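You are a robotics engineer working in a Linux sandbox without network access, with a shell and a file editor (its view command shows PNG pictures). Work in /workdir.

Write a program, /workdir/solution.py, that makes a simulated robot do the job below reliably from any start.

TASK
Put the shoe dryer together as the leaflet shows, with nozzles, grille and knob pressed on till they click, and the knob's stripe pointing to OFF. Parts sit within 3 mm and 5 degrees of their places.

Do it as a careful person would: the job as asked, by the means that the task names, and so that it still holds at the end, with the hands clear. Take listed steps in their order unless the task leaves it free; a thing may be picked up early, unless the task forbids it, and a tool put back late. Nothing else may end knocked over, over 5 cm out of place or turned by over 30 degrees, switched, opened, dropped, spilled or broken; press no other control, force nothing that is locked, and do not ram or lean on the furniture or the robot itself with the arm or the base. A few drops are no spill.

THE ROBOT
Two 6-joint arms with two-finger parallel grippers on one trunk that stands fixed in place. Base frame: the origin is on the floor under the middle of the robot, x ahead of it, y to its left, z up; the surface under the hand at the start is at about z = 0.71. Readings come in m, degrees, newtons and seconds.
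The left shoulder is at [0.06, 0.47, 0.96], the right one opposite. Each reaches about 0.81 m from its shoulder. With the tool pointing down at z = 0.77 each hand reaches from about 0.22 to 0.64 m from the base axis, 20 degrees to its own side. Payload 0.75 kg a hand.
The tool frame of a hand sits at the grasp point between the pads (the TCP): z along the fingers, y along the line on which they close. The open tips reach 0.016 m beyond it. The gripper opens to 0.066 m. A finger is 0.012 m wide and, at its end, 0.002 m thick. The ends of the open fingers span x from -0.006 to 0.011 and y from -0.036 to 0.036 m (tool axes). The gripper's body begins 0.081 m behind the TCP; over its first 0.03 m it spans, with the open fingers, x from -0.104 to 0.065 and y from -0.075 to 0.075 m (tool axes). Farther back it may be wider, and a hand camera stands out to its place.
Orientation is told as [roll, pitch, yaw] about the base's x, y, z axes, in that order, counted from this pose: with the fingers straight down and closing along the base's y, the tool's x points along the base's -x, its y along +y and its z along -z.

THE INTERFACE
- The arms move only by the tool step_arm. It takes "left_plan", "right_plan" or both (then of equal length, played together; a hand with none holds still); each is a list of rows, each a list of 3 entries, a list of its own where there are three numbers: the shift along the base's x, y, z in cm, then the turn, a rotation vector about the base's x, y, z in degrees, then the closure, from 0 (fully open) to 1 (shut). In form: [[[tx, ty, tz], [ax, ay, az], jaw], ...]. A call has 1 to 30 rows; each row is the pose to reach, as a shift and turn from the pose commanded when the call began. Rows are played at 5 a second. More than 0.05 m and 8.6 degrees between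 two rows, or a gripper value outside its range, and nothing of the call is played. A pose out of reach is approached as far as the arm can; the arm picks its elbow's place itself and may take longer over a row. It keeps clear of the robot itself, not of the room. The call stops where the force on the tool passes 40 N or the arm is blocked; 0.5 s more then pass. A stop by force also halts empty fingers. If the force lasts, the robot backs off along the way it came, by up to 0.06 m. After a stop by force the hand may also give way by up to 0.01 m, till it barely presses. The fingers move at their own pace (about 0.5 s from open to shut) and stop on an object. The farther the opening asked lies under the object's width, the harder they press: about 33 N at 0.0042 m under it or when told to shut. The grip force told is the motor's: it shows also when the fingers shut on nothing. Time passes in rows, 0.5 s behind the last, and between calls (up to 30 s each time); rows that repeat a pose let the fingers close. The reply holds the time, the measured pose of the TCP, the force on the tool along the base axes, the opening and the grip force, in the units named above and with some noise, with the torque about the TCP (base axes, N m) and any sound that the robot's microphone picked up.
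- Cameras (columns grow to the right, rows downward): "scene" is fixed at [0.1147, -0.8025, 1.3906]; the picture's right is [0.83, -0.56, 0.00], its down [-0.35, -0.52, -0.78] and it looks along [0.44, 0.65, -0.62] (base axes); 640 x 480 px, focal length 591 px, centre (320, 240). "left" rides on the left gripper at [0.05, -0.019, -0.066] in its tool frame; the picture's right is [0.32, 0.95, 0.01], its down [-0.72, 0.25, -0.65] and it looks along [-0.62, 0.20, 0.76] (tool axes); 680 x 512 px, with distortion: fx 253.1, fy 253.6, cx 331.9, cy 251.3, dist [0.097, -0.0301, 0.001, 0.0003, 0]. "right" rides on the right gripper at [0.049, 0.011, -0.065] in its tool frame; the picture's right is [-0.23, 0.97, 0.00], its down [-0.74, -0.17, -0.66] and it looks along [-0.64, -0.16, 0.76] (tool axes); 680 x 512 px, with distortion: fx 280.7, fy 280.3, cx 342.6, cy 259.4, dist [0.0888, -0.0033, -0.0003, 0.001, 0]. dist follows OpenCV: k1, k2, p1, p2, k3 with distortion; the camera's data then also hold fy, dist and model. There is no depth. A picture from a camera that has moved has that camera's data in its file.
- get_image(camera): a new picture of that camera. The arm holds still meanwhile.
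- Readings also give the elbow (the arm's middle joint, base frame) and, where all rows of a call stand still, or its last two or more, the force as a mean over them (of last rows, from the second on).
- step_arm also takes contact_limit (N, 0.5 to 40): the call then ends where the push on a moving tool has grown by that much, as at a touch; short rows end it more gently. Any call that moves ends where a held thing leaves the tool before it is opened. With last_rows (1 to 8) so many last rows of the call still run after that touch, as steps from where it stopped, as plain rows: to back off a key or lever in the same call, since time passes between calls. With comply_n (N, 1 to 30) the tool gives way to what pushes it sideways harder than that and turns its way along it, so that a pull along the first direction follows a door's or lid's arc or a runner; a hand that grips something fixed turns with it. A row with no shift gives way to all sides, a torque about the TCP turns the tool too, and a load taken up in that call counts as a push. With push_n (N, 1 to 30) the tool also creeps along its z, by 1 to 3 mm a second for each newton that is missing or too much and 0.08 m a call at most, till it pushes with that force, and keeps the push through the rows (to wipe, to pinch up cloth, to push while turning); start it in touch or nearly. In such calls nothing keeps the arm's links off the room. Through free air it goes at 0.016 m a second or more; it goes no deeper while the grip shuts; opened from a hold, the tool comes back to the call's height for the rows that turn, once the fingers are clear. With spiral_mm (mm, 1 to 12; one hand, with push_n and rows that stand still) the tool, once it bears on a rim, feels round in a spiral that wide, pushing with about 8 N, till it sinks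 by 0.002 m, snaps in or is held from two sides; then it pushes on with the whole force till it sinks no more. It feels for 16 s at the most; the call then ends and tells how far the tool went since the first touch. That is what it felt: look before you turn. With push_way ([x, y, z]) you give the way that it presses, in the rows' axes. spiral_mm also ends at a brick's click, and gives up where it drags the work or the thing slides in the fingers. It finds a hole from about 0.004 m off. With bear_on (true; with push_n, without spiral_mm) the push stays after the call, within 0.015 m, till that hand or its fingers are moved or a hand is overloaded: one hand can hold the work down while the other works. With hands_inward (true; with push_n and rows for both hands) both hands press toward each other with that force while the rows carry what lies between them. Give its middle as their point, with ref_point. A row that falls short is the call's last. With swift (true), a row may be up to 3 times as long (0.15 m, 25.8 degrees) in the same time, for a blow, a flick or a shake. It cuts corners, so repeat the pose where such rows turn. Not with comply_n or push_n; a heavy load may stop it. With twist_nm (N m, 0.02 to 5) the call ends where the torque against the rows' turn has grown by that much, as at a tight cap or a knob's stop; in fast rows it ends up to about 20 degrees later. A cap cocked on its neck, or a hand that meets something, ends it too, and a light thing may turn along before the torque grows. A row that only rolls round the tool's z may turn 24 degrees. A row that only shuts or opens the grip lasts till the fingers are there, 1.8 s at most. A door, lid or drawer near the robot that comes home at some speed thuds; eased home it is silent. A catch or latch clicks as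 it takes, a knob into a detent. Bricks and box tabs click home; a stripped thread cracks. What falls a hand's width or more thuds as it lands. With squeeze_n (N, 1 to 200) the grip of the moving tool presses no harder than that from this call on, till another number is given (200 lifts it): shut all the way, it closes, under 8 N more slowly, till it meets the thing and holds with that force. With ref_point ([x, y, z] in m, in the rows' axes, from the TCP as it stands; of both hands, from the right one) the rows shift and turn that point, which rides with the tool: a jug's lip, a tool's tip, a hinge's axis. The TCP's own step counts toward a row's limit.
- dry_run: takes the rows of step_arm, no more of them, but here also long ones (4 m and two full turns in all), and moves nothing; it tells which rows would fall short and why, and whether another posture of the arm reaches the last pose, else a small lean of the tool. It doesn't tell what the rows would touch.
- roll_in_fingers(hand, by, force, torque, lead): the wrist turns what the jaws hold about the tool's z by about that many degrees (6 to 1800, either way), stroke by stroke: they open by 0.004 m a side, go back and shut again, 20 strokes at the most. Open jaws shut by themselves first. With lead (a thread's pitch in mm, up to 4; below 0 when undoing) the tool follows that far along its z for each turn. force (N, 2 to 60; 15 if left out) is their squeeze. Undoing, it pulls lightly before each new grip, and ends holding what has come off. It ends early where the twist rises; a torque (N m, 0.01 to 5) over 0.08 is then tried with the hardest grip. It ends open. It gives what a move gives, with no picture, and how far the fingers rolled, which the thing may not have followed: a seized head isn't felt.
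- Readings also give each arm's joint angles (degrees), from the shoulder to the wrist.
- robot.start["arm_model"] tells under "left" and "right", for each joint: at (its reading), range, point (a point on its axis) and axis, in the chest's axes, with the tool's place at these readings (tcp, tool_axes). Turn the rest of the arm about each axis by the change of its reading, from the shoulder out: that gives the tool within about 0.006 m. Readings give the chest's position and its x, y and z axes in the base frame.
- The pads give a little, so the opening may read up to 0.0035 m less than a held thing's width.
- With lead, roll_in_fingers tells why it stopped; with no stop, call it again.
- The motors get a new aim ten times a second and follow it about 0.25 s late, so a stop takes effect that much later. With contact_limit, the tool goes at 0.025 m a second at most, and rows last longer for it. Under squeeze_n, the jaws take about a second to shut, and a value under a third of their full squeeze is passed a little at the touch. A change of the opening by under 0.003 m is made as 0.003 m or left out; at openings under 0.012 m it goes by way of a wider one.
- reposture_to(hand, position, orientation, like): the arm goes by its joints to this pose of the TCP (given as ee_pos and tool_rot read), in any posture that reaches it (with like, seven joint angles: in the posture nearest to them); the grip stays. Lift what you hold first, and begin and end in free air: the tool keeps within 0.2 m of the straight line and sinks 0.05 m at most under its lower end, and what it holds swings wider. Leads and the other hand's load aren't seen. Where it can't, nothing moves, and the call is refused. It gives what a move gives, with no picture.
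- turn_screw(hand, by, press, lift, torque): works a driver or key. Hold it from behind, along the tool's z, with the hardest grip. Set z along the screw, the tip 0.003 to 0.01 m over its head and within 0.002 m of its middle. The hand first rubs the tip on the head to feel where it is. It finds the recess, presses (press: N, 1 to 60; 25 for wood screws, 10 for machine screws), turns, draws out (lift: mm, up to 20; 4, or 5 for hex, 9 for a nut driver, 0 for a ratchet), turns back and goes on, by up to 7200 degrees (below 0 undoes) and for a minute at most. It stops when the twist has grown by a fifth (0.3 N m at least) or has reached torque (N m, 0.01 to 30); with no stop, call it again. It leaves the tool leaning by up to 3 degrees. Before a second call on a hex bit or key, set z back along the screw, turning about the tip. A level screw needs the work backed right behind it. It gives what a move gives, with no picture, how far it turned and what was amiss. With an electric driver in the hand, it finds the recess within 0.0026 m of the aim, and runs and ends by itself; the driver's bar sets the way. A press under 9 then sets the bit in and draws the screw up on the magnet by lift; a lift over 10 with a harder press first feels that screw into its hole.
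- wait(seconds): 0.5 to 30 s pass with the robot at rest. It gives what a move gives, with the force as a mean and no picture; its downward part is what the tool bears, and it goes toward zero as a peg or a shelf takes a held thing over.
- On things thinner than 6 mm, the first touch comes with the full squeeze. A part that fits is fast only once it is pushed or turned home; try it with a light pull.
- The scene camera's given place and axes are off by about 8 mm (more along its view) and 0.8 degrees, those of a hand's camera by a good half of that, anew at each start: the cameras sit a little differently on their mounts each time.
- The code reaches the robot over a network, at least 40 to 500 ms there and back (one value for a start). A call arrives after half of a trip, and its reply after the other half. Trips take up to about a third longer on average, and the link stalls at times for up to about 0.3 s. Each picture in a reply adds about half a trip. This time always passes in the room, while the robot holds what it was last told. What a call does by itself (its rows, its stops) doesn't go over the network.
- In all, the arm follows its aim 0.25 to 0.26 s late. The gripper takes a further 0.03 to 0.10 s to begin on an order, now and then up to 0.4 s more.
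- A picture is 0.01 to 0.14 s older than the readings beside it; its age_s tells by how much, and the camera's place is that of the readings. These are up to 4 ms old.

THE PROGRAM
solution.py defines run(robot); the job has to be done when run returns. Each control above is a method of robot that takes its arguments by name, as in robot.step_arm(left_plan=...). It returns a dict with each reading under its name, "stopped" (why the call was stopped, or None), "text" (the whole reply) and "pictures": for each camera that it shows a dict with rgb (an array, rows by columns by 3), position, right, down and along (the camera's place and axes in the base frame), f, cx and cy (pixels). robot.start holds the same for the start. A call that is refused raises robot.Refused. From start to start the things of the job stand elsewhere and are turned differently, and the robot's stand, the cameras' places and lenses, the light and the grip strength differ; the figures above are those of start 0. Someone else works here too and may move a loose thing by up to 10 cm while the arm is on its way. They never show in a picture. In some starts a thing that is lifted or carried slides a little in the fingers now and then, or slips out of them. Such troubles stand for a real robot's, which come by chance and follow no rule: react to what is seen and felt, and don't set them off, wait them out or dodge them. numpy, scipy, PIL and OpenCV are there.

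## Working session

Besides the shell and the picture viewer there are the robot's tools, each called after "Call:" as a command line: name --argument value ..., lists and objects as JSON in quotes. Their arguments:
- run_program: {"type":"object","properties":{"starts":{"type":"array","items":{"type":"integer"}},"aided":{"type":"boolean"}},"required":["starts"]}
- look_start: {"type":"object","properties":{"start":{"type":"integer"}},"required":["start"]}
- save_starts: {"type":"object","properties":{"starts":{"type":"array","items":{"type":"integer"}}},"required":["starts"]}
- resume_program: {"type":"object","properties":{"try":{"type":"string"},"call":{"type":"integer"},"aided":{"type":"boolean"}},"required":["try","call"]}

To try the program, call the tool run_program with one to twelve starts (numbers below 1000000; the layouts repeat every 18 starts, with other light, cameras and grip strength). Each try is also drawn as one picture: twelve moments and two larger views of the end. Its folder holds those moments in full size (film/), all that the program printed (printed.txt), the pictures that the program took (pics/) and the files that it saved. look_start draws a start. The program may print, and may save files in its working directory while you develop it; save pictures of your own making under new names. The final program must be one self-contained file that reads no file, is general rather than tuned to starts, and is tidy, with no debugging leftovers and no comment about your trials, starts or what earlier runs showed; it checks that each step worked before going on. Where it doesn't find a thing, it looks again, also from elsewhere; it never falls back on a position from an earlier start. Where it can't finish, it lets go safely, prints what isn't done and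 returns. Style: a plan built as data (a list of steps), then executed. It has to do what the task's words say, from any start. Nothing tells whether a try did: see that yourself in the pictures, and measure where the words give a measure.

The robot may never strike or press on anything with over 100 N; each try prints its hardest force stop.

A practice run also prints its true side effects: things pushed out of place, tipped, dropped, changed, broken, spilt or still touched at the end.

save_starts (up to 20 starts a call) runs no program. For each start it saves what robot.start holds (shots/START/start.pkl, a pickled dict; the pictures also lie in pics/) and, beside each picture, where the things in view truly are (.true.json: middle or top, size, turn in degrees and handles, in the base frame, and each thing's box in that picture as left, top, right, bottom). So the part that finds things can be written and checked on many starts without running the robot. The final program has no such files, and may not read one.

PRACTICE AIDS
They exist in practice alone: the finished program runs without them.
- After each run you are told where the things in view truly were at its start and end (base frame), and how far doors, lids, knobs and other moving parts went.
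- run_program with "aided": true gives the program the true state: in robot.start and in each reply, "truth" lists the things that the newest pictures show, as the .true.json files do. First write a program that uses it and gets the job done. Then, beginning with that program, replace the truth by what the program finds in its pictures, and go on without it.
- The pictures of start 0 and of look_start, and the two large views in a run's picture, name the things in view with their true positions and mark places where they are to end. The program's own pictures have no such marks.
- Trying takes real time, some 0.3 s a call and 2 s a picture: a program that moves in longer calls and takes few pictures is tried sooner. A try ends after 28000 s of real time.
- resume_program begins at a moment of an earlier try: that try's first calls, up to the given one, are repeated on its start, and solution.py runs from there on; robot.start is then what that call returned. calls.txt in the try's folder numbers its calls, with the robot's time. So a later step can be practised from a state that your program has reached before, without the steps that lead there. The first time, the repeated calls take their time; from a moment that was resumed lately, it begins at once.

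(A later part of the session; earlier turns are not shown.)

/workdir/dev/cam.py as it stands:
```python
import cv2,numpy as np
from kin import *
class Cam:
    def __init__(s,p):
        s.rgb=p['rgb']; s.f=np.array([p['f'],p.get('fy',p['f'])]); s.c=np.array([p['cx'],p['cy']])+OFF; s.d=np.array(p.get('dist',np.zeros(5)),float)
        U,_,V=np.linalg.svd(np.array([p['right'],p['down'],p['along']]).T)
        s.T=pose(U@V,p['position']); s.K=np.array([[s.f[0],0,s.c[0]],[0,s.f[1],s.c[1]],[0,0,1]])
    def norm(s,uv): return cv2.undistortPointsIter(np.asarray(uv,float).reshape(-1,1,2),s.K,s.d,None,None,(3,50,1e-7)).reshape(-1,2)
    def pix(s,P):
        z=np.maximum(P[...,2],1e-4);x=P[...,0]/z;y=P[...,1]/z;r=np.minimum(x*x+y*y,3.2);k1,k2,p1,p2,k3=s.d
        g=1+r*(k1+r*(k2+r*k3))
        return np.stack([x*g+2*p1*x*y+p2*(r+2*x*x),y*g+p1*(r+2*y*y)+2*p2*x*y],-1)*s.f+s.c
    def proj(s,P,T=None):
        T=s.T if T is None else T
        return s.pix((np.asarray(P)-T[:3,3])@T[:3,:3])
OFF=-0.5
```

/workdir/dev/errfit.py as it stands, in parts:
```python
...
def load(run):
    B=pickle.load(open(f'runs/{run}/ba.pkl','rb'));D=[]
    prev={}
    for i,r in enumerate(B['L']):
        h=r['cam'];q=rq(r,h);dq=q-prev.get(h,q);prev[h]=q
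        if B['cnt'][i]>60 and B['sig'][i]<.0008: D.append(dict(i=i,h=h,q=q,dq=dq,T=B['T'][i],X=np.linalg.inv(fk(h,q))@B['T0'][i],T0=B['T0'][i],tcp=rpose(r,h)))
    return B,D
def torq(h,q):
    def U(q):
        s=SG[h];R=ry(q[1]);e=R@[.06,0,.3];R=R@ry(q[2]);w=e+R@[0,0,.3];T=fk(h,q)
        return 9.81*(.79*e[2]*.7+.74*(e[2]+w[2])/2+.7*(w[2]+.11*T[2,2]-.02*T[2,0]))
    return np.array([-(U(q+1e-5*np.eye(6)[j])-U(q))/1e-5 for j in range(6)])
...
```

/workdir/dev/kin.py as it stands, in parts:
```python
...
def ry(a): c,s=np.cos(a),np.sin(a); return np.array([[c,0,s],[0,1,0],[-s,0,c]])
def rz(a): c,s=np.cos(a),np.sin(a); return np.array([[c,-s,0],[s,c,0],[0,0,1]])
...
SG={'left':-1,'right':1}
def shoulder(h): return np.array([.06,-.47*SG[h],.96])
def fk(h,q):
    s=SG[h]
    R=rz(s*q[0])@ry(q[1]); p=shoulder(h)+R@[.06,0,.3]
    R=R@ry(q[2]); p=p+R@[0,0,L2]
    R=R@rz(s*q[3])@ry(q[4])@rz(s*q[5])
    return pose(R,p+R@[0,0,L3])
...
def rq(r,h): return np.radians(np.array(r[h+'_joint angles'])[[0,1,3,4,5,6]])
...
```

```bash
cd /workdir
cd dev; python3 - <<'E'
from errfit import *
h='right'
for runs in(['005_start0','006_start0'],['005_start1'],['007_start14'],['007_start17'],['007_start32']):
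    A=[r for run in runs for r in pickle.load(open(f'../runs/{run}/log.pkl','rb')) if r['tag'][:3]!='pic' and abs(r['qc'][h][0]+.29)>.01]
    E=[];TQ=[];G=[];D=[];prev=None
    for r in A:
        q=rq(r,h);T=fk(h,q)
        J=np.array([np.r_[(fk(h,q+1e-5*e)[:3,3]-T[:3,3]),Rot.from_matrix(fk(h,q+1e-5*e)[:3,:3]@T[:3,:3].T).as_rotvec()]/1e-5 for e in np.eye(6)])
        E.append(q-r['qc'][h]);TQ.append(J@np.r_[r[h+'_wrist_force'],r[h+'_moment']]);G.append(torq(h,q));D.append(q-(q if prev is None else prev));prev=q
    E,TQ,G,D=map(np.array,(E,TQ,G,D));print(runs,len(A))
    for j in range(6):
        M=np.c_[E[:,j],G[:,j],np.ones(len(E))];x=np.linalg.lstsq(M,TQ[:,j],rcond=1e-6)[0]
        s=''
        if runs[0][:3]=='007':
            for sg in(1,-1):
                k=sg*D[:,j]>.06;y=np.linalg.lstsq(M[k,1:],np.degrees(E[k,j]),rcond=1e-6)[0];s+=f' | dir{sg} {y} sd {np.std(M[k,1:]@y-np.degrees(E[k,j])):.2f} mean {np.degrees(E[k,j]).mean():.2f}'
        print('  j',j,x,'res %.2f'%np.std(M@x-TQ[:,j]),'G %.1f..%.1f'%(G[:,j].min(),G[:,j].max()),s)
A=[(h,r) for run in('007_start14','007_start17','007_start32') for r in pickle.load(open(f'../runs/{run}/log.pkl','rb')) if r['tag'][:3]=='pic' for h in[r['cam']] if h!='scene']
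import kin
def f(x):
    o=[]
    for h,r in A:
        q=rq(r,h);s=SG[h];R=rz(s*q[0])@ry(q[1]);p=shoulder(h)+[0,0,x[4]]+R@[x[0],0,x[1]];R=R@ry(q[2]);p=p+R@[0,0,x[2]];R=R@rz(s*q[3])@ry(q[4]);o.append(p+R@[0,0,x[3]]-r[h+'_ee_pos'])
    return np.ravel(o)*1e3
s=least_squares(f,[.06,.3,.3,.2,0]);print(s.x*1e3,s.fun.std())
E
```

```text
['005_start0', '006_start0'] 140
  j 0 [ 24.31   0.00   0.00] res 0.30 G -0.0..-0.0 
  j 1 [ 32.52   2.20 -16.26] res 0.63 G 6.6..7.1 
  j 2 [159.49   1.26  -4.50] res 1.00 G 2.9..3.5 
  j 3 [ 1.89  1.31 -0.00] res 0.08 G -0.0..0.1 
  j 4 [-26.75   5.17  -2.09] res 0.73 G 0.3..0.5 
  j 5 [ 1.46 -3.55  0.00] res 0.03 G -0.0..0.0 
['005_start1'] 63
  j 0 [ 38.82   0.00   0.02] res 0.29 G -0.0..-0.0 
  j 1 [ 22.97   3.01 -21.51] res 0.76 G 6.7..7.1 
  j 2 [194.20   0.26  -1.61] res 0.95 G 2.9..3.5 
  j 3 [ 1.44  1.15 -0.02] res 0.09 G -0.0..0.1 
  j 4 [-41.31   8.66  -3.80] res 1.04 G 0.3..0.5 
  j 5 [ 4.74 -2.17 -0.00] res 0.03 G -0.0..0.0 
['007_start14'] 43
  j 0 [ 4.27  0.00 -0.03] res 0.45 G -0.0..-0.0  | dir1 [ 0.00 -0.22] sd 0.09 mean -0.22 | dir-1 [ 0.00  0.22] sd 0.20 mean 0.22
  j 1 [-14.29   0.07   0.21] res 0.83 G 2.4..9.2  | dir1 [ 0.07 -0.40] sd 0.21 mean 0.17 | dir-1 [ 0.29  0.88] sd 0.14 mean 2.57
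  j 2 [189.90   1.67  -6.12] res 1.16 G 2.8..3.6  | dir1 [-0.03 -0.31] sd 0.27 mean -0.41 | dir-1 [ 0.18  0.42] sd 0.36 mean 0.98
  j 3 [-8.29  0.03 -0.00] res 0.15 G -0.5..0.5  | dir1 [ 0.62 -0.33] sd 0.20 mean -0.38 | dir-1 [ 0.81  0.25] sd 0.23 mean 0.40
  j 4 [-116.93    3.96   -0.33] res 1.74 G -0.2..0.4  | dir1 [ 0.27 -0.41] sd 0.21 mean -0.39 | dir-1 [ 0.64  0.44] sd 0.28 mean 0.58
  j 5 [-0.86  0.56  0.00] res 0.03 G -0.0..0.0  | dir1 [57.08 -0.36] sd 0.17 mean -0.49 | dir-1 [ 1.56  0.32] sd 0.31 mean 0.32
['007_start17'] 43
  j 0 [-2.64  0.00 -0.10] res 0.45 G -0.0..-0.0  | dir1 [ 0.00 -0.21] sd 0.13 mean -0.21 | dir-1 [ 0.00  0.21] sd 0.11 mean 0.21
  j 1 [-12.09   0.22  -0.82] res 0.97 G 3.6..8.9  | dir1 [ 0.11 -0.65] sd 0.23 mean 0.23 | dir-1 [ 0.30  0.62] sd 0.72 mean 2.57
  j 2 [170.07   2.60  -8.49] res 1.34 G 2.7..3.5  | dir1 [-0.31  0.57] sd 0.40 mean -0.38 | dir-1 [-0.32  1.99] sd 0.45 mean 0.94
  j 3 [13.50  0.11 -0.03] res 0.16 G -0.4..0.4  | dir1 [ 0.21 -0.18] sd 0.14 mean -0.19 | dir-1 [ 0.63  0.20] sd 0.19 mean 0.33
  j 4 [-111.26    2.77    0.28] res 1.83 G -0.2..0.4  | dir1 [ 0.39 -0.37] sd 0.25 mean -0.34 | dir-1 [ 0.88  0.32] sd 0.26 mean 0.47
  j 5 [ 0.32  1.14  0.00] res 0.02 G -0.0..0.0  | dir1 [20.02 -0.26] sd 0.21 mean -0.30 | dir-1 [ 27.57   0.20] sd 0.19 mean 0.23
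['007_start32'] 43
  j 0 [12.03  0.00 -0.04] res 0.60 G -0.0..-0.0  | dir1 [ 0.00 -0.22] sd 0.07 mean -0.22 | dir-1 [ 0.00  0.22] sd 0.24 mean 0.22
  j 1 [-19.20   0.04   0.51] res 0.60 G 2.4..9.2  | dir1 [ 0.14 -0.83] sd 0.21 mean 0.23 | dir-1 [ 0.27  0.93] sd 0.09 mean 2.50
  j 2 [212.33   0.54  -2.62] res 1.18 G 2.8..3.6  | dir1 [-0.32  0.73] sd 0.32 mean -0.26 | dir-1 [-0.32  1.90] sd 0.39 mean 0.87
  j 3 [-7.81  0.09 -0.00] res 0.14 G -0.5..0.5  | dir1 [ 0.86 -0.30] sd 0.26 mean -0.37 | dir-1 [ 0.78  0.24] sd 0.24 mean 0.38
  j 4 [-161.62    4.29   -0.33] res 1.68 G -0.2..0.4  | dir1 [ 0.37 -0.38] sd 0.14 mean -0.35 | dir-1 [ 0.67  0.38] sd 0.17 mean 0.54
  j 5 [ 0.17 -1.96 -0.01] res 0.02 G -0.0..0.0  | dir1 [30.91 -0.38] sd 0.19 mean -0.45 | dir-1 [ 54.59   0.32] sd 0.35 mean 0.36
[ 59.58 300.07 299.99 199.75  -0.05] 0.2691859677985154
```

```bash
cd /workdir && ls -la . dev runs view | head -150
```

```text
.:
total 44
drwxr-xr-x  8 agent agent 4096 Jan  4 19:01 .
drwxr-xr-x 22 root  root  4096 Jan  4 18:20 ..
drwxr-xr-x  2 agent agent 4096 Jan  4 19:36 dev
drwxr-xr-x  2 agent agent 4096 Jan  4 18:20 pics
drwxr-xr-x 10 agent agent 4096 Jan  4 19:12 runs
drwxr-xr-x 40 agent agent 4096 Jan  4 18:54 shots
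-rw-r--r--  1 agent agent 5246 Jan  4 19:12 solution.py
drwxr-xr-x  3 agent agent 4096 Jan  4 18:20 start0
drwxr-xr-x  2 agent agent 4096 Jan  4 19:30 view

dev:
total 56
drwxr-xr-x 2 agent agent 4096 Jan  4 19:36 .
drwxr-xr-x 8 agent agent 4096 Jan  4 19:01 ..
-rw-r--r-- 1 agent agent 2961 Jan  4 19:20 ba.py
-rw-r--r-- 1 agent agent  900 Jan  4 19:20 cam.py
-rw-r--r-- 1 agent agent 1454 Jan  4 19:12 e1.py
-rw-r--r-- 1 agent agent 2830 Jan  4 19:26 errfit.py
-rw-r--r-- 1 agent agent 2092 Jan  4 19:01 exp.py
-rw-r--r-- 1 agent agent 1698 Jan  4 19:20 kin.py
-rw-r--r-- 1 agent agent 2610 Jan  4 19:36 meas.py
-rw-r--r-- 1 agent agent  647 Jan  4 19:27 mkviews.py
-rw-r--r-- 1 agent agent  746 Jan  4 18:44 mont.py
-rw-r--r-- 1 agent agent  635 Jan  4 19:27 ortho.py
-rw-r--r-- 1 agent agent 2858 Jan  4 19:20 sfm.py
-rw-r--r-- 1 agent agent  718 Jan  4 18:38 summ.py

runs:
total 40
drwxr-xr-x 10 agent agent 4096 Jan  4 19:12 .
drwxr-xr-x  8 agent agent 4096 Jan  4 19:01 ..
drwxr-xr-x  3 agent agent 4096 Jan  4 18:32 002_start1
drwxr-xr-x  4 agent agent 4096 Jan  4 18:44 003_start0
drwxr-xr-x  4 agent agent 4096 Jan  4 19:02 005_start0
drwxr-xr-x  4 agent agent 4096 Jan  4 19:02 005_start1
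drwxr-xr-x  4 agent agent 4096 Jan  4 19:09 006_start0
drwxr-xr-x  4 agent agent 4096 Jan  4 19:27 007_start14
drwxr-xr-x  4 agent agent 4096 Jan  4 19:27 007_start17
drwxr-xr-x  4 agent agent 4096 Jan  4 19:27 007_start32

view:
total 13772
drwxr-xr-x 2 agent agent    4096 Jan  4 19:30 .
drwxr-xr-x 8 agent agent    4096 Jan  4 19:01 ..
-rw-r--r-- 1 agent agent 2212412 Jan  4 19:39 a.png
-rw-r--r-- 1 agent agent  985287 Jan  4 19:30 b.png
-rw-r--r-- 1 agent agent 1642040 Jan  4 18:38 leaf0.png
-rw-r--r-- 1 agent agent 3245110 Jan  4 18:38 scenes0.png
-rw-r--r-- 1 agent agent 2969912 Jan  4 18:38 scenes1.png
-rw-r--r-- 1 agent agent 3026289 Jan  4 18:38 scenes2.png
```

```bash
cd /workdir/dev && for f in kin.py exp.py cam.py sfm.py; do echo "=== $f"; cat $f; done
```

```text
=== kin.py
import numpy as np
from scipy.spatial.transform import Rotation as Rot
R0=np.diag([-1.,1,-1])
L1=np.hypot(.3,.06); A1=np.arctan2(.06,.3); L2=.3; L3=.1997
LO=np.radians([-175,-104,2,-175,-105,-175]); HI=np.radians([175,70,178,175,126,175])
def rx(a): c,s=np.cos(a),np.sin(a); return np.array([[1,0,0],[0,c,-s],[0,s,c]])
def ry(a): c,s=np.cos(a),np.sin(a); return np.array([[c,0,s],[0,1,0],[-s,0,c]])
def rz(a): c,s=np.cos(a),np.sin(a); return np.array([[c,-s,0],[s,c,0],[0,0,1]])
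def pose(R,p):
    T=np.eye(4);T[:3,:3]=R;T[:3,3]=p;return T
SG={'left':-1,'right':1}
def shoulder(h): return np.array([.06,-.47*SG[h],.96])
def fk(h,q):
    s=SG[h]
    R=rz(s*q[0])@ry(q[1]); p=shoulder(h)+R@[.06,0,.3]
    R=R@ry(q[2]); p=p+R@[0,0,L2]
    R=R@rz(s*q[3])@ry(q[4])@rz(s*q[5])
    return pose(R,p+R@[0,0,L3])
def ik(h,T,near):
    s=SG[h]
    w=T[:3,3]-L3*T[:3,2]-shoulder(h)
    d=np.linalg.norm(w)
    c=(d*d-L1*L1-L2*L2)/(2*L1*L2)
    if abs(c)>1: return None
    b=np.arccos(c); a=np.arctan2(w[1],w[0])
    q1=np.arctan2(np.hypot(w[0],w[1]),w[2])-np.arctan2(L2*np.sin(b),L1+L2*np.cos(b))-A1
    q2=b+A1
    M=(rz(a)@ry(q1+q2)).T@T[:3,:3]
    best=None
    for f in(1,):
        q=np.array([s*a,q1,q2,s*np.arctan2(f*M[1,2],f*M[0,2]),f*np.arccos(np.clip(M[2,2],-1,1)),s*np.arctan2(f*M[2,1],-f*M[2,0])])
        if best is None or np.abs(q-near).sum()<np.abs(best-near).sum(): best=q
    return best
def rpose(r,h): return pose(Rot.from_euler('xyz',r[h+'_tool_rot'],degrees=True).as_matrix()@R0,r[h+'_ee_pos'])
def rq(r,h): return np.radians(np.array(r[h+'_joint angles'])[[0,1,3,4,5,6]])
def tool(p,yaw,tilt,spin=0):
    return pose(rz(np.radians(yaw))@ry(-np.radians(tilt))@R0@rz(np.radians(spin)),p)
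=== exp.py
import pickle,time
class X:
    def __init__(s,robot):
        s.r=robot; s.log=[]; s.last=robot.start
        s.cmd={h:rpose(robot.start,h) for h in SG}; s.q={h:rq(robot.start,h) for h in SG}; s.jaw={h:0 for h in SG}
    def rec(s,tag,r,**k):
        if 'time_s' in r: s.last=r
        d={a:b for a,b in s.last.items() if a not in('pictures','arm_model')}
        d.update(tag=tag,cmd={h:s.cmd[h].copy() for h in SG},qc={h:s.q[h].copy() for h in SG},pictures=r.get('pictures',{}),truth=r.get('truth'),**k)
        s.log.append(d); return d
    def sync(s,h,T):
        q=np.degrees(ik(h,T,s.q[h]))
        r=s.r.reposture_to(hand=h,position=list(T[:3,3]),orientation=list(Rot.from_matrix(T[:3,:3]@R0.T).as_euler('xyz',degrees=True)),like=[q[0],q[1],0,*q[2:]])
        s.cmd[h]=T;s.q[h]=np.radians(q); return s.rec('sync',r)
    def play(s,h,Ts,tag='',jaw=None,**k):
        if jaw is not None: s.jaw[h]=jaw
        C=s.cmd[h]
        rows=[[list((T[:3,3]-C[:3,3])*100),list(Rot.from_matrix(T[:3,:3]@C[:3,:3].T).as_rotvec(degrees=True)),s.jaw[h]] for T in Ts]
        r=s.r.step_arm(**{h+'_plan':rows},**k)
        s.cmd[h]=Ts[-1]; s.q[h]=ik(h,Ts[-1],s.q[h])
        if r['stopped'] or 'reach' in r['text']: print('!!',tag,r['stopped'],[l for l in r['text'].split('\n') if 'reach' in l])
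        return s.rec(tag,r)
    def goq(s,h,q,tag='',jaw=None,**k):
        n=1
        while True:
            Ts=[fk(h,s.q[h]+(q-s.q[h])*i/n) for i in range(n+1)]
            if all(np.linalg.norm(a[:3,3]-b[:3,3])<.04 and Rot.from_matrix(a[:3,:3].T@b[:3,:3]).magnitude()<.13 for a,b in zip(Ts,Ts[1:])): break
            n+=1
        for i in range(1,n+1,30): r=s.play(h,Ts[i:i+30],tag,jaw,**k)
        return r
    def go(s,h,T,tag='',jaw=None,**k):
        q=ik(h,T,s.q[h])
        if q is None or (q<LO).any() or (q>HI).any(): print('unreachable',tag); return None
        return s.goq(h,q,tag,jaw,**k)
    def pic(s,c,tag=''): return s.rec('pic'+tag,s.r.get_image(camera=c),cam=c)
    def wait(s,t): return s.rec('wait',s.r.wait(seconds=t))
    def save(s): pickle.dump(s.log,open('log.pkl','wb'))
=== cam.py
import cv2,numpy as np
from kin import *
class Cam:
    def __init__(s,p):
        s.rgb=p['rgb']; s.f=np.array([p['f'],p.get('fy',p['f'])]); s.c=np.array([p['cx'],p['cy']])+OFF; s.d=np.array(p.get('dist',np.zeros(5)),float)
        U,_,V=np.linalg.svd(np.array([p['right'],p['down'],p['along']]).T)
        s.T=pose(U@V,p['position']); s.K=np.array([[s.f[0],0,s.c[0]],[0,s.f[1],s.c[1]],[0,0,1]])
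    def norm(s,uv): return cv2.undistortPointsIter(np.asarray(uv,float).reshape(-1,1,2),s.K,s.d,None,None,(3,50,1e-7)).reshape(-1,2)
    def pix(s,P):
        z=np.maximum(P[...,2],1e-4);x=P[...,0]/z;y=P[...,1]/z;r=np.minimum(x*x+y*y,3.2);k1,k2,p1,p2,k3=s.d
        g=1+r*(k1+r*(k2+r*k3))
        return np.stack([x*g+2*p1*x*y+p2*(r+2*x*x),y*g+p1*(r+2*y*y)+2*p2*x*y],-1)*s.f+s.c
    def proj(s,P,T=None):
        T=s.T if T is None else T
        return s.pix((np.asarray(P)-T[:3,3])@T[:3,:3])
OFF=-0.5
=== sfm.py
import sys,pickle,time
from cam import *
import scipy.sparse as sp
run=sys.argv[1]
L=[r for r in pickle.load(open(f'runs/{run}/log.pkl','rb')) if r['tag'].startswith('pic') and r['cam']!='scene']
C=[Cam(r['pictures'][r['cam']]) for r in L]
sift=cv2.SIFT_create(contrastThreshold=.012,edgeThreshold=8)
masks={}
for h in SG:
    st=np.array([c.rgb.max(2) for c,r in zip(C,L) if r['cam']==h and r[h+'_gripper_width']>.06])
    masks[h]=cv2.dilate((np.percentile(st,85,axis=0)<85).astype('u1'),np.ones((9,9)))
F=[]
for c,r in zip(C,L):
    h=r['cam'];g=cv2.cvtColor(c.rgb,cv2.COLOR_RGB2GRAY)
    m=masks[h].copy()
    if r[h+'_gripper_width']<.06: m[190:]=1
    out=[]
    k,d=sift.detectAndCompute(g,1-m); out.append((np.array([a.pt for a in k])-.25,d))
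    X,Y=np.meshgrid(np.arange(.15,.95,.0008),np.arange(-.6,.65,.0008))
    planes=[np.stack([X,Y,X*0+.73],-1)]
    a,b=np.meshgrid(np.arange(0,.45,.001),np.arange(-.7,.2,.001))
    planes.append(np.stack([.66+a*.64,b,.69+a*.77],-1))
    for P in planes:
        Pc=(P-c.T[:3,3])@c.T[:3,:3];uv=c.pix(Pc).astype('f4')
        w=cv2.remap(g,uv,None,cv2.INTER_CUBIC);wm=cv2.remap(1-m,uv,None,0)*(Pc[...,2]>.02)*(np.linalg.norm(Pc,axis=-1)<.6)
        k,d=sift.detectAndCompute(w,cv2.erode(wm.astype('u1'),np.ones((9,9))))
        if len(k)<3: out.append((np.zeros((0,2)),np.zeros((0,128),'f4')));continue
        pt=(np.array([a.pt for a in k])-.25)
        Q=P[0,0]+pt[:,:1]*(P[0,1]-P[0,0])+pt[:,1:]*(P[1,0]-P[0,0])
        out.append((c.proj(Q),d))
    F.append([(uv,c.norm(uv) if len(uv) else uv,np.sqrt(d/d.sum(1,keepdims=True))) for uv,d in out])
par={}
def find(a):
    while par.setdefault(a,a)!=a: par[a]=par[par[a]];a=par[a]
    return a
for i in range(len(C)):
    for j in range(i):
        M=[]
        for t in range(3):
            a,b=F[i][t],F[j][t]
            if len(a[0])<3 or len(b[0])<3: continue
            S=a[2]@b[2].T; m=S.argmax(1);ar=np.arange(len(m));s1=S[ar,m];back=S.argmax(0);S[ar,m]=0;s2=S.max(1)
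            ok=(back[m]==ar)&((1-s1)<.55*(1-s2))&(s1>.88)
            M+=[(t,u,m[u],*a[1][u],*b[1][m[u]]) for u in np.nonzero(ok)[0]]
        if len(M)<12: continue
        M=np.array(M)
        E,inl=cv2.findEssentialMat(M[:,3:5].copy(),M[:,5:7].copy(),np.eye(3),cv2.USAC_DEFAULT,.999,1.0/260)
        if E is None or inl.sum()<12: continue
        Rn=C[j].T[:3,:3].T@C[i].T[:3,:3];R1,R2,_=cv2.decomposeEssentialMat(E[:3])
        if min(Rot.from_matrix(R@Rn.T).magnitude() for R in(R1,R2))>.3: continue
        for t,u,v in M[inl.ravel()>0,:3].astype(int): par[find((i,t,u))]=find((j,t,v))
tr={}
for a in list(par): tr.setdefault(find(a),[]).append(a)
tr=[t for t in tr.values() if len(t)>=3 and len({a[0] for a in t})==len(t)]
obs=np.array([(k,i,*F[i][t][0][u]) for k,T in enumerate(tr) for i,t,u in T])
pickle.dump(obs,open(f'runs/{run}/obs.pkl','wb'));print(len(tr),len(obs))
```

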